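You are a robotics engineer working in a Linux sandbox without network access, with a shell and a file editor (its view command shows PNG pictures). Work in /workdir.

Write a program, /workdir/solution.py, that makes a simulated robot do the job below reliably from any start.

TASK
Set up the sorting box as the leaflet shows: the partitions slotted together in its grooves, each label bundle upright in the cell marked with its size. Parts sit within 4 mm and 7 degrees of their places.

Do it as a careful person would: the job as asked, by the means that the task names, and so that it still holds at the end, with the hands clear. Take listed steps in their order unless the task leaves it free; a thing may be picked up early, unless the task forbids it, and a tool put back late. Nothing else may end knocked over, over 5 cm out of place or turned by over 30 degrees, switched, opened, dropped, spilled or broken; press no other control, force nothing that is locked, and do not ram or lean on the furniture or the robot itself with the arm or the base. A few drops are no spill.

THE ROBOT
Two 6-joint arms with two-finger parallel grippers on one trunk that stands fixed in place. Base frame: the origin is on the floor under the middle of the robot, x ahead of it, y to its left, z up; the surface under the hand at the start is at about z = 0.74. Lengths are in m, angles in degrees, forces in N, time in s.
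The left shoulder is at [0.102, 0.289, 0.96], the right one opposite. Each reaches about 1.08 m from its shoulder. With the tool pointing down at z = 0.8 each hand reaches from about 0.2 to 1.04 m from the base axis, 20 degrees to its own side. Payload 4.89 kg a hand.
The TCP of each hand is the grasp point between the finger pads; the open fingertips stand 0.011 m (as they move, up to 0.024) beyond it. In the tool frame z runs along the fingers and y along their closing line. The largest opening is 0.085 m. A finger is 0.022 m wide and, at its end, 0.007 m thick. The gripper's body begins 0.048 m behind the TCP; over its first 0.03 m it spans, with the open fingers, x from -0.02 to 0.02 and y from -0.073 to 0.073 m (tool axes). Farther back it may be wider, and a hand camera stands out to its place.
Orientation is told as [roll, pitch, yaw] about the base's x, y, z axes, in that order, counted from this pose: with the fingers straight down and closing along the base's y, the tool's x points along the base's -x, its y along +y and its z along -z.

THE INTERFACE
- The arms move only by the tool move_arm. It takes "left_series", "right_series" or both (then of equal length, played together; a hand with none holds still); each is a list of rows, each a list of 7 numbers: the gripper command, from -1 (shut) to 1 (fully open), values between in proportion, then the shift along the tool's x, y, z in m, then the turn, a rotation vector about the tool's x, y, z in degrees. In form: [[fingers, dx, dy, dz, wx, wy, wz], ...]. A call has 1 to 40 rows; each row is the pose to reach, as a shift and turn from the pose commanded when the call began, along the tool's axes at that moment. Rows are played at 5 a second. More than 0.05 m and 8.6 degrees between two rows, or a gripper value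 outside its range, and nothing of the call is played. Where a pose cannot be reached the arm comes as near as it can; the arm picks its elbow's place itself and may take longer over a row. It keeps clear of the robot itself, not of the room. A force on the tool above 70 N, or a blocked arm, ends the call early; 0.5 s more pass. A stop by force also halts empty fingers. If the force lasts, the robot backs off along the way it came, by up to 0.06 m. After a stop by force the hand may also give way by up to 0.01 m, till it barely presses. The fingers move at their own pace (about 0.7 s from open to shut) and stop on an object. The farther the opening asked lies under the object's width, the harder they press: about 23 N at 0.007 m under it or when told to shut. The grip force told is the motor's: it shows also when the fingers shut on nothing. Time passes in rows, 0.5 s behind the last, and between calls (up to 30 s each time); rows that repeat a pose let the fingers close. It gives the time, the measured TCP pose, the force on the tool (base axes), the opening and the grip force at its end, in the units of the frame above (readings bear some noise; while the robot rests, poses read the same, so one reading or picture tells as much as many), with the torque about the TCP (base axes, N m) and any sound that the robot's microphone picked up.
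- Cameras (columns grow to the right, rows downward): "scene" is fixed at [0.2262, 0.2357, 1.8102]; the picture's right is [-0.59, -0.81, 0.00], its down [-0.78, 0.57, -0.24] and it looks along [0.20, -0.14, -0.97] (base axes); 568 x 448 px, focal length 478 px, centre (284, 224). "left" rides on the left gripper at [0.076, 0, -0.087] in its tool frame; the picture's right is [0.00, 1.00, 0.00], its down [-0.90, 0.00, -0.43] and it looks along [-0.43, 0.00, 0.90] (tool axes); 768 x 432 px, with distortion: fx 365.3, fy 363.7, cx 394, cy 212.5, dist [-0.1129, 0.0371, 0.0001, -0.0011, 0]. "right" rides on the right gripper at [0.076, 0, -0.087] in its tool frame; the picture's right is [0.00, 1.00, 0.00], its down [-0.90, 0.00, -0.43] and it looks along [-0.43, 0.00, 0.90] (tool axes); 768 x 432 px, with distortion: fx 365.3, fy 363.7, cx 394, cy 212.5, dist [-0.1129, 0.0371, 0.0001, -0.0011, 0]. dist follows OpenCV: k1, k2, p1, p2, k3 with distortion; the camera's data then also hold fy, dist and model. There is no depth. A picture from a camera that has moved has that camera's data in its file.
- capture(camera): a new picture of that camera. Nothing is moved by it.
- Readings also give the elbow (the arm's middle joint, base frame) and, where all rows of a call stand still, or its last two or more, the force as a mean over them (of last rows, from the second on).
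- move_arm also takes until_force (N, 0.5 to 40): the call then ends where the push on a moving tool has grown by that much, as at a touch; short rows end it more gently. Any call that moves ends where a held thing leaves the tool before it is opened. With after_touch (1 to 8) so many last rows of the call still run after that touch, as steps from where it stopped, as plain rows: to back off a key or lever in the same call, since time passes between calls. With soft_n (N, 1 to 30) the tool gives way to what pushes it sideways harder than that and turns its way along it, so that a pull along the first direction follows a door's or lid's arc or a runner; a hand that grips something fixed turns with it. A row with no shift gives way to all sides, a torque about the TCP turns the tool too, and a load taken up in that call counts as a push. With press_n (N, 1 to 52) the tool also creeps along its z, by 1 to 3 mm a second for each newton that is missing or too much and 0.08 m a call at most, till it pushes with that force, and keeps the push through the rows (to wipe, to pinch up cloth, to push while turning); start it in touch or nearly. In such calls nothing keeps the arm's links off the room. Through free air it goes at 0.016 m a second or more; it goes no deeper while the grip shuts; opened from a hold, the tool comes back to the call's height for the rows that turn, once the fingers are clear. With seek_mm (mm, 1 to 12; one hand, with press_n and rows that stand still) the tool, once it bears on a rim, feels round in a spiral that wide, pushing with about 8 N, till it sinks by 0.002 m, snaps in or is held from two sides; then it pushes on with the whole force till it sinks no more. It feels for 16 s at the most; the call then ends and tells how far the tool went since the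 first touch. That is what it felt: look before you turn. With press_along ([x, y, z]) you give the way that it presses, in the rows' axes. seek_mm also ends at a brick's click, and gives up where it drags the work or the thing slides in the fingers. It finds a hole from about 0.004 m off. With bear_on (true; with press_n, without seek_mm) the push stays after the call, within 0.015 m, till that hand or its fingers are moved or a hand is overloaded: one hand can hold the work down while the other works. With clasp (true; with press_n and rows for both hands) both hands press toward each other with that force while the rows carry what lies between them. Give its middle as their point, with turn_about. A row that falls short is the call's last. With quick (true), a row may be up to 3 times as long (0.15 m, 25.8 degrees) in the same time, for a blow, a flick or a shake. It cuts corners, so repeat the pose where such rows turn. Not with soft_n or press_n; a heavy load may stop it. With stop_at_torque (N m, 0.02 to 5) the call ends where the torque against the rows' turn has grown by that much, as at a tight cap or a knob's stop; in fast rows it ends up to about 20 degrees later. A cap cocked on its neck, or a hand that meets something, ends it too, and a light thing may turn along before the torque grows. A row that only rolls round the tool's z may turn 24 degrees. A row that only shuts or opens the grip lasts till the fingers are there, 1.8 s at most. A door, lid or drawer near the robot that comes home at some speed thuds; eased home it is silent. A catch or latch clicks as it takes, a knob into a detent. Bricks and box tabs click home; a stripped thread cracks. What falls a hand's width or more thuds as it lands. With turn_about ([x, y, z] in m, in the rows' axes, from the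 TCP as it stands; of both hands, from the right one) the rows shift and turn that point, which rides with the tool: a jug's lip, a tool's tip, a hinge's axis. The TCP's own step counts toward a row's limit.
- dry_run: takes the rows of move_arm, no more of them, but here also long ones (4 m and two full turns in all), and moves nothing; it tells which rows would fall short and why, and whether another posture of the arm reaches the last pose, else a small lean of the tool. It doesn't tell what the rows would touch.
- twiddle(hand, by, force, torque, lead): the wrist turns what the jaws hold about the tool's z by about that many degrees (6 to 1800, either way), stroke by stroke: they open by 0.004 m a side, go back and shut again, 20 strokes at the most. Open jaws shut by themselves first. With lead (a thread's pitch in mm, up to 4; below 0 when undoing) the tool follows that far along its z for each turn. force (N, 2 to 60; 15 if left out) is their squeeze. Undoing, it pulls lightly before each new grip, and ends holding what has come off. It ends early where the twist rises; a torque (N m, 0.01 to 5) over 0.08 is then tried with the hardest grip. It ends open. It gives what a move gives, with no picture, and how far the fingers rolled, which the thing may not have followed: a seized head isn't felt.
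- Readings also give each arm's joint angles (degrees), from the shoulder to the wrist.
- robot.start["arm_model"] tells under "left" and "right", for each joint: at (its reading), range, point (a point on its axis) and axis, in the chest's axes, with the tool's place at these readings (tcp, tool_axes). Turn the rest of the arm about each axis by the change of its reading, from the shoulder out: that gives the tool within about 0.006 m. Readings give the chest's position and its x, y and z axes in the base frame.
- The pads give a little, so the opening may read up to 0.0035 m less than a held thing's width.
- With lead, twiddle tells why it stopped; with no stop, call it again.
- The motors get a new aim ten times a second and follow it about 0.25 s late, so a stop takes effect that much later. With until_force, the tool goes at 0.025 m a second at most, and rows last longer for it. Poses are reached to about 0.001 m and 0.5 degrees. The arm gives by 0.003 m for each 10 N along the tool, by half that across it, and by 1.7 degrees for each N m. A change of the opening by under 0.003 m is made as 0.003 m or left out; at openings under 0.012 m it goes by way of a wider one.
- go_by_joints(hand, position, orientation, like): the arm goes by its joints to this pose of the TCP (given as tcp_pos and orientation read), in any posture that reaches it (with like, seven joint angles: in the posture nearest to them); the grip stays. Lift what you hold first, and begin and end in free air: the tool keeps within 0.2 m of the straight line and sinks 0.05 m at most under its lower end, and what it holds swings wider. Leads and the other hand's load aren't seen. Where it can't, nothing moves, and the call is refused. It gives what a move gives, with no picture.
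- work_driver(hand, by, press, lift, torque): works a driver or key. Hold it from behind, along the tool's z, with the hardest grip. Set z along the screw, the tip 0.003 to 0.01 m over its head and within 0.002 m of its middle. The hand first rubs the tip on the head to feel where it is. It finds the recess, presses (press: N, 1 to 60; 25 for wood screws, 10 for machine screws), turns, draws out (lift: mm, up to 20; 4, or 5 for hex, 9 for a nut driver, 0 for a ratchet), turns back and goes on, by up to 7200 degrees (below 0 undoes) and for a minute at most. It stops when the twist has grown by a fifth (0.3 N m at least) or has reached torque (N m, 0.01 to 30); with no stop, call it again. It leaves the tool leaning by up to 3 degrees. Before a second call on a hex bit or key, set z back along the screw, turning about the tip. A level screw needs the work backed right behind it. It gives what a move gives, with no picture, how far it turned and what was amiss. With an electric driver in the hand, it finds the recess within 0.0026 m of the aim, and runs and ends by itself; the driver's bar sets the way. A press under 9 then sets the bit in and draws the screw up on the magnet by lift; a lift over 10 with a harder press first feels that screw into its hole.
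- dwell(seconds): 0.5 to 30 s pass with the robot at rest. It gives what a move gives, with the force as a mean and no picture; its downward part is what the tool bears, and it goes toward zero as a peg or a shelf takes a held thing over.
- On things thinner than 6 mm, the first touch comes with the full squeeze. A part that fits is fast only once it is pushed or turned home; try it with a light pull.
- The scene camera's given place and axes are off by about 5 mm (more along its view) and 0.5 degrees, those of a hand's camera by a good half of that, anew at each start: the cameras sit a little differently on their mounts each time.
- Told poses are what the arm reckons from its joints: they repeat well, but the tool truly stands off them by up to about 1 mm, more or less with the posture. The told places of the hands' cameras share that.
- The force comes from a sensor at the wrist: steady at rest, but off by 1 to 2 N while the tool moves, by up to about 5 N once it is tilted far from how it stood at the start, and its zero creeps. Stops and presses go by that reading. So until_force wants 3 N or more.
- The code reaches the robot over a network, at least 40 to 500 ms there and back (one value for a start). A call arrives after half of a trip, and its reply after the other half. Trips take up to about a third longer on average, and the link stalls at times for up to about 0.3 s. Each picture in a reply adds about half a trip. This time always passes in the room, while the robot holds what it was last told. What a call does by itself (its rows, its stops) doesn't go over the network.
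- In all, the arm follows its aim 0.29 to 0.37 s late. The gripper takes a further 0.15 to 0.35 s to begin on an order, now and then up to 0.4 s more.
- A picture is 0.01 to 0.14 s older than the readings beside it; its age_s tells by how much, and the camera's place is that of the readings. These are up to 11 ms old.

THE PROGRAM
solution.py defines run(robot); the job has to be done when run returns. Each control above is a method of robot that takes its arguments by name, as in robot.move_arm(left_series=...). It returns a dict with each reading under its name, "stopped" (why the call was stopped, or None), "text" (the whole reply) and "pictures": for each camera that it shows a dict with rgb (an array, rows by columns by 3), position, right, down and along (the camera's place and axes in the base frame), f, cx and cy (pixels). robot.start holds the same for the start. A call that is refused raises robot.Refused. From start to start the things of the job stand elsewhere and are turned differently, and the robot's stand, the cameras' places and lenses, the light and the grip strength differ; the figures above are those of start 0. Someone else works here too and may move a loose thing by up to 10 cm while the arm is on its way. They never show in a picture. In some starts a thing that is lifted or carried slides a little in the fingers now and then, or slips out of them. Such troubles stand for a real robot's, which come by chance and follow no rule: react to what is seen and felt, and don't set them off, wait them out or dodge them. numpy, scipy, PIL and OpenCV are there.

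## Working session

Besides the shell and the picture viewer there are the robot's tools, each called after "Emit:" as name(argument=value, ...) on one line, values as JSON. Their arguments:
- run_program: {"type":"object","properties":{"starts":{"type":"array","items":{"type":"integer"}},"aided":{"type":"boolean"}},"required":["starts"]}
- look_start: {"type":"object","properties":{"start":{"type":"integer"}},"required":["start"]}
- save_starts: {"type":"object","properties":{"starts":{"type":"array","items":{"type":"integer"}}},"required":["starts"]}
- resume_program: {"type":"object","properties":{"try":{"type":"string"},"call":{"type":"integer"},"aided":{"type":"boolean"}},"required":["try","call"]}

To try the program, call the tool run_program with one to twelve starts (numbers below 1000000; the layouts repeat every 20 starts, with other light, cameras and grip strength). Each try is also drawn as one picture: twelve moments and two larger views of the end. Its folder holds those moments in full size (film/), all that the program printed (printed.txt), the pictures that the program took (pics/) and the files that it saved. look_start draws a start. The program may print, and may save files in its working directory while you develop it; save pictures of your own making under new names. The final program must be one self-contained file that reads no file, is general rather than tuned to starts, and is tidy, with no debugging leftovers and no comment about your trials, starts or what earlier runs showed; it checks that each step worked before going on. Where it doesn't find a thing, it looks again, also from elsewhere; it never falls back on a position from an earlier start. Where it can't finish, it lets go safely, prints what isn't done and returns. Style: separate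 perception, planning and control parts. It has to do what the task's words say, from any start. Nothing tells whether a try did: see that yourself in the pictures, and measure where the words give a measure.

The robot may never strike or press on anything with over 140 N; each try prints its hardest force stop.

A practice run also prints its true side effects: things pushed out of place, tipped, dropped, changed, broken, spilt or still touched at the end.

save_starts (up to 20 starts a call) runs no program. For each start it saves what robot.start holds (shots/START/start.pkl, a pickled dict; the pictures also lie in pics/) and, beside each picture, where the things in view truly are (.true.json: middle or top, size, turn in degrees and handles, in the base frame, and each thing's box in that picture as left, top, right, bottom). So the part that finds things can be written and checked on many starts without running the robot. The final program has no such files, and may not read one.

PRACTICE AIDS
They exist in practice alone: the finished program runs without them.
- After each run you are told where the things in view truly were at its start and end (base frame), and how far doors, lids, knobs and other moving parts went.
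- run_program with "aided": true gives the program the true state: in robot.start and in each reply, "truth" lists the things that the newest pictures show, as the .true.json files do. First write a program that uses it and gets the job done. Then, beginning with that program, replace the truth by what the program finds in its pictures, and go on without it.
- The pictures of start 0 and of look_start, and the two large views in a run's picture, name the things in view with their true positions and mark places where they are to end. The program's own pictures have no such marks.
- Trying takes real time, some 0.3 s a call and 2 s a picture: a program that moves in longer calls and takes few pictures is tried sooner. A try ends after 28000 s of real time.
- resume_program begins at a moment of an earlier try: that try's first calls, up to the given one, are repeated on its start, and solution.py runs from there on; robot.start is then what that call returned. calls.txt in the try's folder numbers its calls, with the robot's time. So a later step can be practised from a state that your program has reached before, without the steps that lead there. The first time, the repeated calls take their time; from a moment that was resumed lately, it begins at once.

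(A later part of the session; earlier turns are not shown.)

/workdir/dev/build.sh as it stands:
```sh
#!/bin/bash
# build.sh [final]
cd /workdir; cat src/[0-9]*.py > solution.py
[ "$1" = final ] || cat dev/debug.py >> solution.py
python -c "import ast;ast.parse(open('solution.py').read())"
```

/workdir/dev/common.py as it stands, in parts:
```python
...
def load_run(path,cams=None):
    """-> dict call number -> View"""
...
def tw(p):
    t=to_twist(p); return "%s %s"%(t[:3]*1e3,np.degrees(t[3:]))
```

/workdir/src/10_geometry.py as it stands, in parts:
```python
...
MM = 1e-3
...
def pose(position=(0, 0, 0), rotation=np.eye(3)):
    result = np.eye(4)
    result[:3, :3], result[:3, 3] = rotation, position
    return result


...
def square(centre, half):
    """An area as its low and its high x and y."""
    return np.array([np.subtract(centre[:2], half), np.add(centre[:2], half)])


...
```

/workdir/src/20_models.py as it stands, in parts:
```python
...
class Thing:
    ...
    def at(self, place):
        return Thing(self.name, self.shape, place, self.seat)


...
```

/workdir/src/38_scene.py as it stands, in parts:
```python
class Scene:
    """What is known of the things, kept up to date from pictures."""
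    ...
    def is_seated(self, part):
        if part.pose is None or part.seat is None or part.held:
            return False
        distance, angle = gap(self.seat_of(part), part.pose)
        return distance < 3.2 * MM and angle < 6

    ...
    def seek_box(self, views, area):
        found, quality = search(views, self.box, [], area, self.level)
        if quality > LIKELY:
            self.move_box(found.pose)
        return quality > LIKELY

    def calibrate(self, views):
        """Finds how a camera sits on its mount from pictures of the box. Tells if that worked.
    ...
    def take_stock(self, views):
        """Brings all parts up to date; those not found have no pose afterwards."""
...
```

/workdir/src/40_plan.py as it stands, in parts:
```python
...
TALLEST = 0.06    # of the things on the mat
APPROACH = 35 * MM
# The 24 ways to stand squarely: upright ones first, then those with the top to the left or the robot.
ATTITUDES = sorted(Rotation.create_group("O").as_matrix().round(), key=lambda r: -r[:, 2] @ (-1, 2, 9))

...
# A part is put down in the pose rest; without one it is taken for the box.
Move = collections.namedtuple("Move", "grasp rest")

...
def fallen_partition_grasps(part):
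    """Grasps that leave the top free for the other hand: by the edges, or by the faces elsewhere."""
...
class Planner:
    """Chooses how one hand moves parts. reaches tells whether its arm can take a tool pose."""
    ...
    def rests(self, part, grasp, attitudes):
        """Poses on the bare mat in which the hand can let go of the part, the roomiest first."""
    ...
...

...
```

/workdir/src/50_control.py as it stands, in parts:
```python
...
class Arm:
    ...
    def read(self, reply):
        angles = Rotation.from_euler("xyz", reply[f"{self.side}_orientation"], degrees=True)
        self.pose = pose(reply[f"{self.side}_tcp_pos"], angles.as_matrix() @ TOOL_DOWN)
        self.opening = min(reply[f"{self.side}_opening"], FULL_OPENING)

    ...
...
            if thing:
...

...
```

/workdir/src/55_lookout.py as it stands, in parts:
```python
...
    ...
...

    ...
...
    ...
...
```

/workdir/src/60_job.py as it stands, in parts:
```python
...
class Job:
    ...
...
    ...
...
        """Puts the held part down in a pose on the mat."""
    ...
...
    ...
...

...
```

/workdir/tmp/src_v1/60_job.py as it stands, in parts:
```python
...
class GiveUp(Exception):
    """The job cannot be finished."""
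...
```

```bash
                    and lowest_point(tool, grasp.width) > scene.level - grasp.sink
                    and clearance(tool, grasp.opening, solids) > 5 * MM and self.reaches(tool)):
                yield poses[k]

    def turning_grasps(self, bundle):
        """Grasps that lean so that a quarter turn brings the bundle's top further up."""
        if self.room_at(bundle.middle) < 0.025:
            return []
        return self.grasps(bundle, [g for g in bundle_grasps(bundle, 45) if g.hold[2, 2] < 0.5 - bundle.pose[2, 2]])

    def shift(self, bundle, grasps, attitudes):
        """A move to a free place at which the bundle is upright or can be turned further."""
        for grasp in itertools.islice(grasps, 4):
            for rest in itertools.islice(self.rests(bundle, grasp, attitudes), 20):
                if rest[2, 2] > 0.5 or any(self.turning_grasps(bundle.at(rest))):
                    return Move(grasp, rest)
        return None

    def move_aside(self, bundle):
        return self.shift(bundle, self.grasps(bundle, bundle_grasps(bundle, 0)), ATTITUDES)

    def move(self, part):
        """The next move that brings a part nearer to its seat, if this hand can make one."""
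        if not part.is_bundle:
            grasps = partition_grasps(part) if self.side == "left" else fallen_partition_grasps(part)
            return next((Move(grasp, None) for grasp in self.grasps(part, grasps)
                         if self.side == "left" or handover(part, grasp)), None)
        if self.side == "right":
            return self.move_aside(part)
        if part.pose[2, 2] > 0.7:
            return next((Move(grasp, None) for grasp in self.grasps(part, bundle_grasps(part, 0))), None)
        higher = [r for r in ATTITUDES if r[2, 2] > part.pose[2, 2] + 0.5]
        return self.shift(part, self.turning_grasps(part), higher) or self.move_aside(part)


def obstacles(scene, part):
    """The loose bundles that may stand in the way of taking a part, the nearest first."""
    def distance(other):
        return distance_to(*part.solid, apply(other.pose, other.shape.skin)).min()

    loose = [other for other in scene.others(part) if other.is_bundle and not scene.is_seated(other)]
    return sorted((other for other in loose if distance(other) < 0.05), key=distance)


def handover(part, grasp):
    """Where the right hand holds out a partition, and the left hand's grasp, if there is room for one.

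    Each hand comes from its own side, and both lean alike.
    """
    across, down = unit(grasp.hold[2, :3] + Z), unit(grasp.hold[2, :3] - Z + Y * 1e-6)
    options = []
    for taking in partition_grasps(part):
        rotation = np.array([np.cross(down, across), across, -down])
        place = pose((0.45, 0, 1.0) - rotation @ part.shape.middle, rotation)
        left, right = place @ inverse(taking.hold), place @ inverse(grasp.hold)
        taking = taking._replace(opening=PLATE + 20 * MM)
        room = clearance(left, taking.opening, [(right, gripper_blocks(grasp.width + 10 * MM))])
        if room > 3 * MM and max(abs(wrist_angle(left)), abs(wrist_angle(right, "right"))) < 155:
            options.append((taking.cost + max(0, 14 - room / MM) + abs(wrist_angle(left)) / 150, place, taking))
    return min(options, key=lambda option: option[0])[1:] if options else None


def choose_seat(scene, part, hold):
    """The part's seat or its half turn: a bundle is to read like its mark, if the wrist allows."""
    def wrist(seat):
        return abs(wrist_angle(scene.box.pose @ seat @ inverse(hold)))

    if part.is_bundle and wrist(part.seat) < 160:
        return part.seat
    return min(part.seat, half_turned(part.seat), key=wrist)


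def entry_poses(part):
    """The way into the seat, in the seat's axes, from hovering to a little below the rim.

    A partition is hardly shorter than its grooves allow. So one end dips in first and is pushed
    against the back of its groove, and then the other end is lowered.
    """
    depth = RIM - FLOOR
    if part.is_bundle:
        return [pose(Z * (2 * BUNDLE_HALF[2] + 6 * MM)), pose(Z * (depth - 6 * MM))]
    half = part.shape.corners[:, 0].max()
    tilt = np.degrees(4 * MM / half)
    steps = [(-1.5, 10, tilt), (-1.5, -4.5, tilt), (1.0, -4.5, tilt), (1.2, -7, 0)]
    return [pose((half + along * MM, 0, depth + height * MM), turn(Y, angle)) @ pose(-X * half)
            for along, height, angle in steps]


def release_height(scene, part, tool, opening):
    """How far over the tool pose for its seat a part is let go, so that the fingers touch nothing."""
    solids = [other.solid for other in scene.others(part)]
    return next((height for height in np.arange(0, 0.02, 0.5 * MM)
                 if clearance(raised(tool, height), opening, solids) > 0.9 * MM), 0.02)


EOF
cat > src/50_control.py <<'EOF'
# ======================================================================================
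# Control
# ======================================================================================

class Mishap(Exception):
    """A step has not turned out as planned."""


class Arm:
    """One arm with its gripper and camera; aim is the pose that it was last told to take."""

    def __init__(self, robot, side):
        self.robot, self.side, self.camera = robot, side, Camera()
        self.read(robot.start)
        self.aim, self.grip = self.pose, FULL_OPENING
        self.part = self.grasp = None

    def read(self, reply):
        angles = Rotation.from_euler("xyz", reply[f"{self.side}_orientation"], degrees=True)
        self.pose = pose(reply[f"{self.side}_tcp_pos"], angles.as_matrix() @ TOOL_DOWN)
        self.opening = min(reply[f"{self.side}_opening"], FULL_OPENING)

    @property
    def solid(self):
        return self.pose, gripper_blocks(self.opening)

    @property
    def load(self):
        """The held part at its present place."""
        return self.part.at(self.pose @ self.grasp.hold)

    @property
    def has_lost_part(self):
        return self.part is not None and self.opening < PLATE / 2

    def hold(self, part, grasp=None):
        """Notes what the hand holds from now on."""
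        for thing, held in ((self.part, False), (part, True)):
            if thing:
                thing.held = held
        self.part, self.grasp = part, grasp

    # ---- rows

    def path(self, targets, step, degrees):
        """Poses from the aim through the targets, the way round that keeps the wrist in its range."""
        stops = [np.r_[p[:3, 3], lean_and_yaw(p)[0], wrist_angle(p, self.side) + heading(p[:3, 3] - SHOULDERS[self.side])]
                 for p in (self.aim, *targets)]
        states = []
        for start, end in zip(stops, stops[1:]):
            change = end - start
            count = max(np.linalg.norm(change[:3]) / step, (np.linalg.norm(change[3:6]) + abs(change[6])) / degrees)
            states += list(np.linspace(start, end, int(np.ceil(count)) + 1)[1:])
        return [pose(s[:3], turn(s[3:6], 1) @ tool_rotation(s[6])) for s in states]

    def series(self, poses):
        twists = [to_twist(inverse(self.aim) @ p) for p in poses]
        fingers = 2 * float(self.grip) / FULL_OPENING - 1
        return {f"{self.side}_series": [[fingers, *t[:3].tolist(), *np.degrees(t[3:]).tolist()] for t in twists]}

    def play(self, poses, **options):
        """Sends poses as rows. Tells whether the hand got to the last one unhindered."""
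        for first in range(0, len(poses), 21):
            batch = poses[first:first + 21]
            reply = self.robot.move_arm(**self.series(batch), **options)
            self.read(reply)
            distance, angle = gap(batch[-1], self.pose)
            hindered = reply["stopped"] or distance > 0.02 or angle > 5
            self.aim = self.pose if hindered else batch[-1]
            if self.has_lost_part:
                raise Mishap(f"the {self.part.name} has slipped out of the fingers")
            if hindered:
                return False
        self.aim = self.aim @ from_twist(0.15 * to_twist(inverse(self.aim) @ self.pose))
        return distance < 3 * MM and angle < 2

    # ---- motions

    def move(self, *targets, step=0.04, degrees=8, **options):
        return self.play(self.path(targets, step, degrees) + [targets[-1]] * 2, **options)

    def feel(self, *targets, step=3 * MM, force=5):
        """Moves slowly and stops at a touch. Tells whether it got there without one."""
        return self.move(*targets, step=step, degrees=1.5, until_force=force)

    def stops_to(self, target, height):
        """Up to the height, across, and down to the target."""
        return [raised(p, max(0, height - p[2, 3])) for p in (self.aim, target)] + [target]

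    def travel(self, target, height=0):
        return self.move(*self.stops_to(target, height))

    def reaches(self, target, height=0):
        """Whether the arm could travel to a pose; nothing moves."""
        poses = self.path(self.stops_to(target, height), 0.1, 30) + [target]
        return "fall short" not in self.robot.dry_run(**self.series(poses))["text"]

    def rise(self, height):
        """Goes straight up to a height, gently at first."""
        for top, step in ((min(height, self.aim[2, 3] + 0.02), 0.005), (height, 0.02)):
            if top > self.aim[2, 3] + 2 * MM:
                self.move(raised(self.aim, top - self.aim[2, 3]), step=step)

    def set_grip(self, opening):
        self.grip = min(opening, FULL_OPENING)
        self.play([self.aim] * 5)

    def let_go(self, opening, distance=APPROACH):
        """Opens and draws the fingers back."""
        self.hold(None)
        self.set_grip(opening)
        self.move(backed(self.aim, distance), step=0.01)

    def close_on(self, place, grasp):
        """Brings the open fingers round a part in this pose and shuts them. Tells if they have it."""
        tool = place @ inverse(grasp.hold)
        touched = not self.feel(backed(tool, -grasp.sink), step=4 * MM)
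        if gap(self.pose, tool)[0] < 2.5 * MM + grasp.sink:
            if touched:
                self.move(backed(self.aim, 1.5 * MM))
            self.set_grip(0)
            if abs(self.opening - grasp.width) < min(4 * MM, grasp.width / 2):
                return True
        self.let_go(grasp.opening)
        return False


EOF
cat > src/55_lookout.py <<'EOF'
# ======================================================================================
# Looking
# ======================================================================================

class GiveUp(Exception):
    """The job cannot be finished."""


class Lookout:
    """Brings the hands' cameras to where they see what the scene needs to know."""

    def __init__(self, robot, scene, arm, helper):
        self.robot, self.scene, self.arm, self.helper = robot, scene, arm, helper

    def travel_height(self, arm):
        """The height of the TCP at which the hand and its load pass over everything."""
        reach = apply(arm.grasp.hold, arm.part.shape.corners)[:, 2].max() if arm.part else 0
        return self.scene.level + max(TRAVEL_HEIGHT, TALLEST + 0.02 + reach)

    def park(self, arm):
        """Takes an arm out of the other one's way."""
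        if gap(arm.aim, PARKING[arm.side])[0] > 0.02:
            arm.travel(PARKING[arm.side], self.travel_height(arm))

    def bring_helper(self):
        """Points the right hand's camera at the box."""
        self.helper.travel(eye_pose(self.scene.box.pose[:3, 3] + (0.19, -0.27, 0.21), 125, -35))

    def view(self, arm, hiding=()):
        picture = self.robot.capture(camera=arm.side)["pictures"][arm.side]
        return View(picture, arm.camera, [self.arm.solid, self.helper.solid, *hiding])

    def view_from(self, tool):
        """A picture of the left hand's camera from this tool pose."""
        arm = self.arm
        arm.grip = arm.grip if arm.part else FULL_OPENING
        arm.travel(tool, tool[2, 3])
        return self.view(arm, [arm.load.solid] if arm.part else [])

    def views_round(self, tool, count):
        """Pictures with the hand rolled to one wrist angle after another; the last is from this pose."""
        wrist = wrist_angle(tool)
        angles = [wrist, wrist - np.copysign(80, wrist), wrist - np.copysign(160, wrist), wrist + np.copysign(65, wrist)]
        return [self.view_from(tool @ pose(rotation=turn(Z, wrist - angle))) for angle in angles[count - 1::-1]]

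    def pose_over(self, place, yaw):
        """A tool pose over a place, or towards the box from it as far as the arm's reach demands."""
        for share in (0, 0.3, 0.6):
            over = np.r_[place[:2] + share * (self.scene.box.middle[:2] - place[:2]), self.scene.level + TRAVEL_HEIGHT]
            tool = min((pose(over, tool_rotation(yaw + k)) for k in (0, 180)), key=lambda t: abs(wrist_angle(t)))
            if self.arm.reaches(tool):
                break
        return tool

    # ---- the whole work place

    def find_box(self):
        """Looks for the box from high up. Gives the view that shows it."""
        self.park(self.helper)
        for x, y in ((0.47, 0), (0.42, 0.2), (0.42, -0.15), (0.55, 0.05)):
            view = self.view_from(eye_pose(np.array([x, y, 1.25]), 0, 25))
            if self.scene.seek_box([view], square((x + 0.025, y), (0.275, 0.35))):
                return view
        raise GiveUp("the box is not to be found")

    def get_ready(self):
        """Calibrates both cameras on the box and finds the things for the first time."""
        for _ in range(3):
            views = [self.find_box()]
            views += [self.view_from(tool) for tool in survey_poses(self.scene.box.pose[:3, 3])]
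            if self.scene.calibrate(views):
                self.scene.take_stock(views[:5] + views[-1:])
                own = self.view_from(self.pose_over(self.scene.box.middle, -90))
                self.bring_helper()
                if self.scene.track_box([own]) and self.scene.calibrate([self.view(self.helper)]):
                    return
        raise GiveUp("the box is not seen well enough")

    def survey(self):
        """Looks over the whole work place and finds all things anew."""
        views = [self.find_box()]
        poses = survey_poses(self.scene.box.pose[:3, 3])
        views += [self.view_from(tool) for tool in poses[:4] + poses[-1:]]
        self.scene.track_box(views)
        self.scene.take_stock(views)

    def search_for(self, part):
        """Surveys, and then looks closely at one place after another until the part is found."""
        part.pose = None
        self.survey()
        for offset in itertools.product((0, -0.12, 0.12), (0, 0.14, -0.14, -0.26), [0]):
            if part.pose is None:
                place = self.scene.box.middle + offset
                self.scene.seek_fallen(self.views_round(self.pose_over(place, 0), 3), part, square(place, 0.08))

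    # ---- single things

    def look_at(self, part):
        """Looks closely at a part, and round its place if it is not there. Tells if it was found."""
        self.park(self.helper)
        scene, place = self.scene, part.middle
        axes = part.pose[:3, :3].T
        tool = self.pose_over(place, heading(axes[0] if abs(axes[0, 2]) < 0.7 else axes[1]))
        if scene.track(self.views_round(tool, 2), part, SURE):
            return True
        views = self.views_round(tool, 4)
        scene.track_box(views)
        return scene.seek_fallen(views, part, square(place, 0.06)) or scene.track(views, part)

    def view_box(self):
        """Pictures of both cameras, with the helper at its post, that show the box where it was."""
        views = [self.view(self.arm), self.view(self.helper)]
        if not self.scene.track_box(views, [self.arm.load] if self.arm.part else []):
            raise Mishap("the box is not where it was")
        return views

    def measure_load(self):
        """Finds with both cameras where the box is and how the left hand holds its part."""
        arm, load = self.arm, self.arm.load
        if not self.scene.track_held(self.view_box(), load, arm.grasp.hold[1, :3]):
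            raise Mishap(f"the {load.name} does not sit in the fingers as it did")
        arm.grasp = arm.grasp._replace(hold=inverse(arm.pose) @ load.pose)

    def inspect(self):
        """Looks into the box from all sides. Tells whether every part is in its seat."""
        self.park(self.helper)
        views = self.views_round(self.pose_over(self.scene.box.middle, 0), 4)
        if not (self.scene.track_box(views) and all([self.scene.track(views, part) for part in self.scene.parts])):
            self.survey()
        return all(map(self.scene.is_seated, self.scene.parts))


EOF
cat > src/60_job.py <<'EOF'
# ======================================================================================
# The job
# ======================================================================================

class Job:
    """The left arm puts the parts in while the right one watches; that one also helps to fetch them."""

    def __init__(self, robot):
        self.scene = Scene()
        self.arms = self.arm, self.helper = Arm(robot, "left"), Arm(robot, "right")
        self.lookout = Lookout(robot, self.scene, self.arm, self.helper)
        self.failed = collections.defaultdict(list)    # the holds that came to nothing, by part

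    def planner(self, arm):
        """Clears the way for an arm and gives a planner for it."""
        self.lookout.park(self.helper if arm is self.arm else self.arm)
        reaches = functools.partial(arm.reaches, height=self.lookout.travel_height(arm))
        return Planner(self.scene, arm.side, reaches, self.failed)

    def rise(self, arm):
        arm.rise(self.lookout.travel_height(arm))

    # ---- handling

    def pick(self, arm, part, grasp):
        """Takes a part and lifts it."""
        tool = backed(part.pose @ inverse(grasp.hold), APPROACH)
        arm.grip = grasp.opening
        above = raised(tool, max(0, self.scene.level + TALLEST - lowest_point(tool, grasp.opening)))
        if not (arm.travel(above, self.lookout.travel_height(arm)) and (above[2, 3] == tool[2, 3] or arm.feel(tool))
                and arm.close_on(part.pose, grasp)):
            self.failed[part.name].append(grasp.hold)
            raise Mishap(f"the fingers have missed the {part.name}")
        arm.hold(part, grasp)
        self.rise(arm)

    def set_down(self, arm, rest):
        """Puts the held part down in a pose on the mat."""
        part, tool = arm.part, rest @ inverse(arm.grasp.hold)
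        arrived = arm.travel(raised(tool, TALLEST), self.lookout.travel_height(arm))
        arm.feel(raised(tool, 0.012), step=5 * MM, force=4)
        if arrived and gap(arm.pose, tool)[0] < 0.015:
            arm.feel(raised(tool, -8 * MM), step=2 * MM, force=4)
            part.pose = rest
            arm.let_go(arm.grasp.opening)
            self.rise(arm)
        else:
            raise Mishap(f"something is in the way of the {part.name}")

    def put_aside(self, arm):
        """Puts the held part down wherever there is room."""
        rest = next(self.planner(arm).rests(arm.part, arm.grasp, ATTITUDES), None)
        if rest is None:
            raise Mishap(f"there is no room to put the {arm.part.name} down")
        self.set_down(arm, rest)

    def hand_over(self):
        """Passes a partition from the right hand to the left one."""
        arm, helper, part = self.arm, self.helper, self.helper.part
        place, grasp = handover(part, helper.grasp)
        helper.travel(place @ inverse(helper.grasp.hold), self.lookout.travel_height(helper))
        load = helper.load
        views = self.lookout.views_round(backed(load.pose @ inverse(grasp.hold), 0.1), 2)
        if not self.scene.track(views, load):
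            raise Mishap(f"the {part.name} does not sit in the right hand as it should")
        arm.grip = grasp.opening
        if not (arm.move(backed(load.pose @ inverse(grasp.hold), APPROACH)) and arm.close_on(load.pose, grasp)):
            raise Mishap(f"the left hand has missed the {part.name}")
        helper.let_go(helper.grasp.width + 10 * MM, 0.12)
        arm.hold(part, grasp)

    def insert(self):
        """Brings the left hand's part into its seat and lets go."""
        arm, scene, part = self.arm, self.scene, self.arm.part
        seat = choose_seat(scene, part, arm.grasp.hold)
        hover, *entry = entry_poses(part)

        def tool_for(step):
            return scene.box.pose @ seat @ step @ inverse(arm.grasp.hold)

        def is_at(step, distance, angle):
            return all(np.less(gap(arm.load.pose, scene.box.pose @ seat @ step), (distance, angle)))

        self.lookout.bring_helper()
        arm.travel(raised(tool_for(hover), 0.012), self.lookout.travel_height(arm))
        for _ in range(6):
            arm.feel(tool_for(hover))
            self.lookout.measure_load()
            if not is_at(hover, 2.5 * MM, 2.5):
                continue
            if arm.feel(tool_for(raised(hover, -2 * MM)), *map(tool_for, entry), step=2 * MM):
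                self.lookout.measure_load()
                if is_at(pose(Z * entry[-1][2, 3]), 3 * MM, 1.5 if part.shape is LONG else 3.5):
                    opening = arm.grasp.width + 10 * MM
                    height = release_height(scene, part, tool_for(pose()), opening)
                    arm.feel(tool_for(pose(Z * (height or -1 * MM))), force=8)
                    if arm.pose[2, 3] < tool_for(pose(Z * height))[2, 3] + 2.5 * MM:
                        part.pose = scene.box.pose @ seat
                        arm.let_go(opening)
                        self.rise(arm)
                        return
            arm.rise(tool_for(hover)[2, 3])
        raise Mishap(f"the {part.name} does not go in")

    # ---- steps

    def make_move(self, part, choose):
        """Has the first arm that can make the move which is chosen for a part. Tells if one could."""
        for arm in self.arms:
            move = choose(self.planner(arm), part)
            if move:
                self.pick(arm, part, move.grasp)
                if move.rest is not None:
                    self.set_down(arm, move.rest)
                elif arm is self.helper:
                    self.hand_over()
                return True
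        return False

    def fetch(self, part):
        """Does the next thing that it takes to get a part into the left hand, fit for the box."""
        if part.pose is None or not self.lookout.look_at(part):
            self.lookout.search_for(part)
            if part.pose is None:
                raise GiveUp(f"the {part.name} is not to be found")
        elif not (self.scene.is_seated(part) or self.make_move(part, Planner.move)):
            for other in obstacles(self.scene, part):
                if self.lookout.look_at(other) and self.make_move(other, Planner.move_aside):
                    return
            self.lookout.survey()
            raise Mishap(f"there is no room to take the {part.name}")

    def check(self, part):
        """Finds out where a part is that was let go of or has fallen."""
        if not self.lookout.look_at(part):
            self.lookout.search_for(part)

    def recover(self):
        """Gets the hands clear after a mishap, and finds what has fallen or moved."""
        fallen = [arm.part for arm in self.arms if arm.has_lost_part]
        for arm in self.arms:
            if arm.has_lost_part:
                self.scene.note_fall(arm.part, arm.load.pose)
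                arm.hold(None)
            self.rise(arm)
        if self.helper.part:
            self.put_aside(self.helper)
        for part in fallen:
            self.check(part)
        if not fallen:
            self.lookout.survey()

    def install(self, part):
        """Works on a part until it is in its seat."""
        troubled, attempts = False, 0
        for _ in range(20):
            try:
                if troubled:
                    self.recover()
                    troubled = False
                if self.arm.part and (self.arm.part is not part or attempts >= 2 or not self.is_fit(part)):
                    self.put_aside(self.arm)
                if self.scene.is_seated(part):
                    return
                if not self.arm.part:
                    attempts = 0
                    self.fetch(part)
                else:
                    attempts += 1
                    self.insert()
                    if not self.scene.track(self.lookout.view_box(), part):
                        self.check(part)
            except Mishap as mishap:
                print(f"Trying again: {mishap}.")
                troubled = True
        raise GiveUp(f"the {part.name} could not be put in")

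    def is_fit(self, part):
        """Whether the left hand holds the part from above, so that it can go into the box."""
        return self.arm.grasp.hold[2, 2] < -0.85

    def do(self):
        self.lookout.get_ready()
        for _ in range(3):
            for part in self.scene.parts:
                self.install(part)
            if self.lookout.inspect():
                return
        raise GiveUp("the parts do not stay in their seats")

    def finish(self):
        """Puts down what the hands still hold and takes them away from the work."""
        for arm in self.arms:
            try:
                if arm.part:
                    self.rise(arm)
                    self.put_aside(arm)
            except Mishap as mishap:
                print(f"While clearing up: {mishap}.")
                arm.let_go(arm.grasp.opening)
            self.lookout.park(arm)


def run(robot):
    job = Job(robot)
    try:
        job.do()
    except (GiveUp, robot.Refused) as reason:
        print(f"Giving up: {reason}.")
    job.finish()
    missing = [part.name for part in job.scene.parts if not job.scene.is_seated(part)]
    print("Not in place: " + ", ".join(missing) if missing else "All parts are in their places.")
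EOF
cat > dev/debug.py <<'EOF'


# ---------------------------------------------------------------- development hooks
import time as _time, pickle as _pickle, traceback as _tb
np.set_printoptions(precision=1, suppress=True, linewidth=200)
_LOG = open("log.txt", "w"); _N = [0]; _JOB = [None]; _T = [0.0]; _CALLS = []
def _log(*a): print("%6.1f" % _T[0], *a, file=_LOG, flush=True)
def _tw(p):
    t = to_twist(p); return "%s %s" % (t[:3] * 1e3, np.degrees(t[3:]))
def _draw(views, things, tag):
    ims = []
    for view in views:
        im = np.clip(view.image, 0, 255).astype(np.uint8)[:, :, ::-1].copy()
        for t in things:
            if t is None or t.pose is None: continue
            _, p, _ = visible_edges(view, t, _JOB[0].scene.others(t))
            for u in view.project(p): cv2.circle(im, tuple(np.round(u * 16).astype(int)), 8, (255, 0, 255), -1, cv2.LINE_AA, 4)
        ims.append(im[::-1, ::-1])
    while len(ims) % 2: ims.append(ims[0] * 0)
    _N[0] += 1
    cv2.imwrite("dbg_%03d_%s.jpg" % (_N[0], tag), np.vstack([np.hstack(ims[i:i + 2]) for i in range(0, len(ims), 2)]))
    return "dbg%d" % _N[0]
def _wrap(owner, name, after=None, before=None):
    f = getattr(owner, name) if not isinstance(owner, dict) else owner[name]
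    def g(*a, **k):
        if before: before(*a, **k)
        r = f(*a, **k)
        if after: after(r, *a, **k)
        return r
    if isinstance(owner, dict): owner[name] = g
    else: setattr(owner, name, g)
def _keep(kind, r, views, thing, others, *rest):
    _CALLS.append(dict(kind=kind, t=_T[0], views=[(v.n, v.pose, v.hands, v.camera.gains) for v in views], name=thing.name, racked=thing.shape in RACKED.values(), pose=thing.pose,
                       others=[(o.name, o.shape is HOLDERS[LONG], o.pose) for o in others], rest=rest, found=r[0] and r[0].pose, q=r[1]))
_G = globals()
_wrap(_G, "follow", lambda r, v, t, *a: (_log("   follow", t.name, "q%.2f" % r[1], _tw(inverse(t.pose) @ r[0].pose)), _keep("follow", r, v, t, *a)))
_wrap(_G, "search", lambda r, v, t, *a: (_log("   search", t.name, "q%.2f" % r[1], r[0] and _tw(r[0].pose)), _keep("search", r, v, t, *a)))
_wrap(_G, "search_fallen", lambda r, v, t, *a: (_log("   search_fallen", t.name, "q%.2f" % r[1], r[0] and _tw(r[0].pose), _draw(v, [r[0]], "fallen")), _keep("fallen", r, v, t, *a)))
_wrap(Planner, "move", lambda r, s, p: _log("  plan", s.side, p.name, r and ("grasp", _tw(r.grasp.hold), round(r.grasp.width * 1e3), round(r.grasp.opening * 1e3), "cost %.1f" % r.grasp.cost, r.rest is not None and _tw(r.rest))))
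_wrap(_G, "release_height", lambda r, *a: _log("  release height %.1f" % (r * 1e3)))
_wrap(Scene, "calibrate", lambda r, s, v: _log("  calibrate", r, "fix", _tw(v[0].camera.fix), "box", _tw(s.box.pose), edge_support(v, s.box, s.others(s.box))))
_wrap(Scene, "take_stock", lambda r, s, v: _log("  stock", _draw(v, [s.box] + s.others(s.box), "stock"), "missing", [p.name for p in s.parts if p.pose is None]))
_wrap(Scene, "track_held", lambda r, s, v, p, c: _log("  held vs seat", r, _tw(inverse(s.seat_of(p)) @ p.pose), _draw(v, [s.box, p], "held")))
_wrap(Scene, "track", lambda r, s, v, p, *a: len(v) <= 4 and _log("  track", p.name, r, "seated", s.is_seated(p), _tw(inverse(s.seat_of(p)) @ p.pose), _draw(v, [p], "track") if len(v) <= 2 or not r else ""))
_wrap(Lookout, "view", lambda r, s, *a: setattr(r, "n", s.robot.n))
_wrap(Mishap, "__init__", None, lambda s, *a: _log("MISHAP", *a))
for _o, _ns in ((Job, ("pick", "insert", "set_down", "install", "put_aside", "hand_over", "recover", "finish")), (Lookout, ("survey", "look_at", "search_for", "inspect"))):
    for _n in _ns:
        _wrap(_o, _n, None, (lambda n: lambda s, *a, **k: _log(">", n, *[x.name if isinstance(x, Thing) else x.side for x in a if isinstance(x, (Thing, Arm))]))(_n))
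class _Robot:
    def __init__(s, robot): s.r = robot; s.start = robot.start; s.Refused = robot.Refused; s.n = 0; s.caps = []
    def __getattr__(s, name): return getattr(s.r, name)
    def capture(s, **k):
        s.n += 1; r = s.r.capture(**k); j = _JOB[0]
        s.caps.append(dict(n=s.n, side=k["camera"], hands=[(a.pose, a.opening) for a in (j.arm, j.helper)]))
        _log("     #%d capture" % s.n, k["camera"]); return r
    def dry_run(s, **k):
        s.n += 1; r = s.r.dry_run(**k)
        if "fall short" in r["text"]: _log("     #%d dry" % s.n, r["text"][:150])
        return r
    def move_arm(s, **k):
        s.n += 1; r = s.r.move_arm(**k); _T[0] = r["time"]
        side = "left" if "left_series" in k else "right"; arm = _JOB[0].arm if side == "left" else _JOB[0].helper
        row = np.array(k[side + "_series"][-1]); aim = arm.aim @ from_twist(np.r_[row[1:4], np.radians(row[4:])]); arm.read(r)
        _log("     #%d %s rows %d%s at" % (s.n, side[0], len(k[side + "_series"]), " feel" * ("until_force" in k)), arm.pose[:3, 3] * 1e3, "off", _tw(inverse(aim) @ arm.pose), "op %.1f" % (arm.opening * 1e3),
             "F", np.array(r[side + "_contact_force"]), "j7 %.0f" % r[side + "_joint angles"][-1], (r["stopped"] or "")[:70], *["%s: %s" % (key, str(r[key])[:80]) for key in r if "sound" in key or "reach" in key or "heard" in key])
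        return r
_wrap(Job, "__init__", lambda r, s, *a: _JOB.__setitem__(0, s))
_run = run
def run(robot):
    t0 = _time.process_time(); robot = _Robot(robot)
    try: _run(robot)
    except Exception: print(_tb.format_exc()[-1500:])
    _pickle.dump(robot.caps, open("caps.pkl", "wb")); _pickle.dump(_CALLS, open("fits.pkl", "wb"))
    print("calls", robot.n, "pics", len(robot.caps), "cpu %.0f" % (_time.process_time() - t0))
EOF
cat > dev/lg.sh <<'EOF'
#!/bin/bash
# condensed log: lg.sh dir [from_time] [to_time]   (env P = pattern, W = width)
awk -v a=${2:-0} -v b=${3:-99999} '$1>=a && $1<=b' $1/log.txt | grep -E "${P:-stopped|search|held vs|track|plan|release|MISHAP|> |calib|sound|stock|dry|reach}" | sed -E 's/ +/ /g; s/\[ /[/g; s/ \]/]/g; s/ partition//; s/bundle //; s/stopped in row ([0-9]+) \([a-z ]+\): the /STOP\1 /' | uniq | cut -c1-${W:-160}
EOF
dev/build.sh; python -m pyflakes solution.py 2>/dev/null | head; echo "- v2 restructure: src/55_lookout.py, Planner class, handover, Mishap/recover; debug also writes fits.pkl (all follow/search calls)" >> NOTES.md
```

```text
(no output)
```

```bash
cd /workdir && cat > dev/t7.py <<'EOF'
exec(open('/workdir/dev/common.py').read())
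for run_ in sys.argv[1:]:
    V,ns,cams=load_run(run_)
    sc=Scene(); views=[V[n] for n in ns[:9]]; t0=time.time()
    sc.seek_box(views[:1],square((0.495,0),(0.275,0.35))); sc.calibrate(views)
    sc.take_stock(views[:5]+views[-1:]); print(run_,'stock %.1f'%(time.time()-t0),tw(sc.box.pose))
    pl=Planner(sc,'left',lambda t:True,collections.defaultdict(list))
    for part in sc.parts:
        t0=time.time(); m=pl.move(part)
        print(part.name,part.middle*1e3,'up %.1f'%part.pose[2,2],m and (tw(m.grasp.hold),round(m.grasp.width,3),round(m.grasp.opening,3),round(m.grasp.cost,1),m.rest is not None and tw(m.rest)),'%.1fs'%(time.time()-t0))
        if m is None:
            for o in obstacles(sc,part):
                m=pl.move_aside(o); print('   obstacle',o.name,m and (tw(m.grasp.hold),m.grasp.cost,tw(m.rest)))
        elif m.rest is not None:
            m=pl.move(part.at(m.rest)); print('   then',m and (tw(m.grasp.hold),m.grasp.cost,m.rest is not None and tw(m.rest)))
    for part in sc.parts[:2]:
        g=pl.move(part) and pl.move(part).grasp
        if g: t0=time.time(); r=next(pl.rests(part,g,ATTITUDES),None); print('aside',part.name,r is not None and tw(r),time.time()-t0)
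for part in sc.parts[:2]:
    print([ (lambda h: h and int(h[1].hold[:3,3]@h[1].hold[:3,0]*-1e3))(handover(part,g)) for g in fallen_partition_grasps(part)])
EOF
python dev/t7.py runs/011_start45 runs/011_start43
```

```text
runs/011_start45 stock 20.3 [478.94 104.78 749.19] [  0.09   0.05 -90.07]
long partition [554.29 267.88 765.81] up 1.0 ('[ 0.    0.   44.36] [  0. 180.   0.]', 0.003, 0.023, np.float64(4.4), False) 0.6s
left cross partition [403.9  267.97 771.32] up 1.0 ('[ 0.    0.   59.36] [  0. 180.   0.]', 0.003, 0.009, np.float64(8.9), False) 0.1s
right cross partition [478.9  268.01 771.11] up 1.0 ('[ 0.    0.   59.36] [  0. 180.   0.]', 0.003, 0.023, np.float64(0.8), False) 0.0s
bundle S [358.89  40.8  772.8 ] up 1.0 ('[ 0.    0.   34.71] [  0. 180.   0.]', np.float64(0.03), np.float64(0.05), np.float64(0.8), False) 0.3s
bundle M [597.15  55.54 772.68] up 1.0 ('[ 0.    0.   34.71] [180.  -0.   0.]', np.float64(0.03), np.float64(0.05), np.float64(0.4), False) 0.4s
bundle L [587.86 -81.54 772.7 ] up 1.0 ('[ 0.    0.   34.71] [180.  -0.   0.]', np.float64(0.03), np.float64(0.05), np.float64(0.0), False) 0.2s
bundle XL [363.69 253.97 773.01] up 1.0 ('[ 0.    0.   34.71] [  0. 180.   0.]', np.float64(0.03), np.float64(0.05), np.float64(1.7), False) 0.7s
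bundle XXL [431.84 -28.38 772.98] up 1.0 ('[ 0.    0.   34.71] [180.  -0.   0.]', np.float64(0.03), np.float64(0.05), np.float64(0.4), False) 0.5s
bundle XXXL [356.78 -37.35 772.88] up 1.0 ('[ 0.    0.   34.71] [  0. 180.   0.]', np.float64(0.03), np.float64(0.05), np.float64(0.7), False) 0.2s
aside long partition [ 438.93 -105.26  749.19] [  0.   0. 180.] 0.2896430492401123
aside left cross partition [478.93 -85.26 749.19] [  0.   0. 180.] 0.021069049835205078
runs/011_start43 stock 22.9 [430.71 -94.86 748.56] [  0.04  -0.   -90.03]
long partition [505.9   68.54 765.56] up 1.0 ('[ 0.    0.   44.36] [180.   0.   0.]', 0.003, 0.023, np.float64(2.6), False) 0.6s
left cross partition [430.81  68.9  770.01] up 1.0 ('[ 0.    0.   59.36] [180.   0.   0.]', 0.003, 0.023, np.float64(0.8), False) 0.0s
right cross partition [355.56  68.53 770.63] up 1.0 ('[ 0.    0.   59.36] [180.   0.   0.]', 0.003, 0.023, np.float64(0.8), False) 0.0s
bundle S [515.9  -46.82 772.36] up 1.0 ('[ 0.    0.   33.37] [127.28 127.28   0.  ]', np.float64(0.042), np.float64(0.062), np.float64(2.1), False) 1.9s
bundle M [ 247.45 -138.48  754.34] up -0.0 ('[ 0.    0.   21.37] [69.28 69.28 69.28]', np.float64(0.042), np.float64(0.062), np.float64(2.2), '[ 350.7  -244.87  763.56] [-90.  -0.  -0.]') 1.1s
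   then ('[-0.    0.   27.58] [100.84 100.84  41.77]', np.float64(2.35252391075796), '[ 350.7  -264.87  772.56] [0. 0. 0.]')
bundle L [ 435.7  -225.04  772.34] up 1.0 ('[ 0.    0.   34.71] [  0. 180.   0.]', np.float64(0.03), np.float64(0.05), np.float64(0.4), False) 0.5s
bundle XL [ 539.78 -179.07  772.38] up 1.0 ('[ 0.    0.   34.71] [180.  -0.   0.]', np.float64(0.03), np.float64(0.05), np.float64(0.2), False) 0.3s
bundle XXL [ 458.63 -329.37  772.21] up 1.0 ('[-7.    0.   33.37] [ 127.28 -127.28    0.  ]', np.float64(0.042), np.float64(0.062), np.float64(7.0), False) 0.8s
bundle XXXL [286.4  -30.76 772.38] up 1.0 ('[ 0.    0.   34.71] [180.  -0.   0.]', np.float64(0.03), np.float64(0.05), np.float64(0.5), False) 0.2s
aside long partition [ 330.7  -204.87  748.56] [ 0.  0. 90.] 0.04664421081542969
aside left cross partition [ 330.7  -184.87  748.56] [ 0.  0. 90.] 0.025488615036010742
[0, 0, 0, 0, -12, -12, 12, 12, -48, -48, 0, 0, 0, 0, 36, 36, 0, 0, 0, 0, -12, -12, 12, 12, 48, 48, 0, 0, 0, 0, -36, -36]
[0, 0, 0, 0, 0, 0, 0, 0, 0, 0, 0, 0, 0, 0, 0, 0, 0, 0, 0, 0, 0, 0, 0, 0]
```

```bash
cd /workdir && python - <<'EOF'
s=open('src/60_job.py').read()
old=s[s.index('    def make_move('):s.index('    def check(')]
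new='''    def find_move(self, part, choose):
        """The move that is chosen for a part by the first arm that has one."""
        return next(filter(None, (choose(self.planner(arm), part) for arm in self.arms)), None)

    def make_move(self, part, move):
        arm = self.arm if move.side == "left" else self.helper
        self.make_way_for(arm)
        self.pick(arm, part, move.grasp)
        if move.rest is not None:
            self.set_down(arm, move.rest)
        elif arm is self.helper:
            self.hand_over()

    def clear_round(self, part):
        """Moves a bundle away that stands close to a part. Tells if there was one to move."""
        for other in obstacles(self.scene, part):
            if (part, other) not in self.cleared and self.lookout.look_at(other):
                move = self.find_move(other, Planner.move_aside)
                if move:
                    self.make_move(other, move)
                    self.cleared.add((part, other))
                    return True
        return False

    def fetch(self, part):
        """Does the next thing that it takes to get a part into the left hand, fit for the box."""
        if part.pose is None or not self.lookout.look_at(part):
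            self.lookout.search_for(part)
            if part.pose is None:
                raise GiveUp(f"the {part.name} is not to be found")
        elif not self.scene.is_seated(part):
            move = self.find_move(part, Planner.move)
            if move and move.grasp.cost < AWKWARD or not self.clear_round(part):
                if not move:
                    raise Mishap(f"there is no room to take the {part.name}")
                self.make_move(part, move)

'''
s=s.replace(old,new)
s=s.replace('''    def planner(self, arm):
        """Clears the way for an arm and gives a planner for it."""
        self.lookout.park(self.helper if arm is self.arm else self.arm)
''','''    def make_way_for(self, arm):
        self.lookout.park(self.helper if arm is self.arm else self.arm)

    def planner(self, arm):
        self.make_way_for(arm)
''')
s=s.replace('''    # the holds that came to nothing, by part
''','''    # the holds that came to nothing, by part
        self.cleared = set()    # parts, each with a bundle that was moved out of its way
''')
open('src/60_job.py','w').write(s)
s=open('src/40_plan.py').read()
s=s.replace('"Move", "grasp rest"','"Move", "side grasp rest"').replace('Move(grasp, ','Move(self.side, grasp, ')
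s=s.replace('APPROACH = 35 * MM\n','APPROACH = 35 * MM\nAWKWARD = 6    # cost of a grasp from which on it pays to make room first\n')
open('src/40_plan.py','w').write(s)
EOF
dev/build.sh
```

```text
(no output)
```

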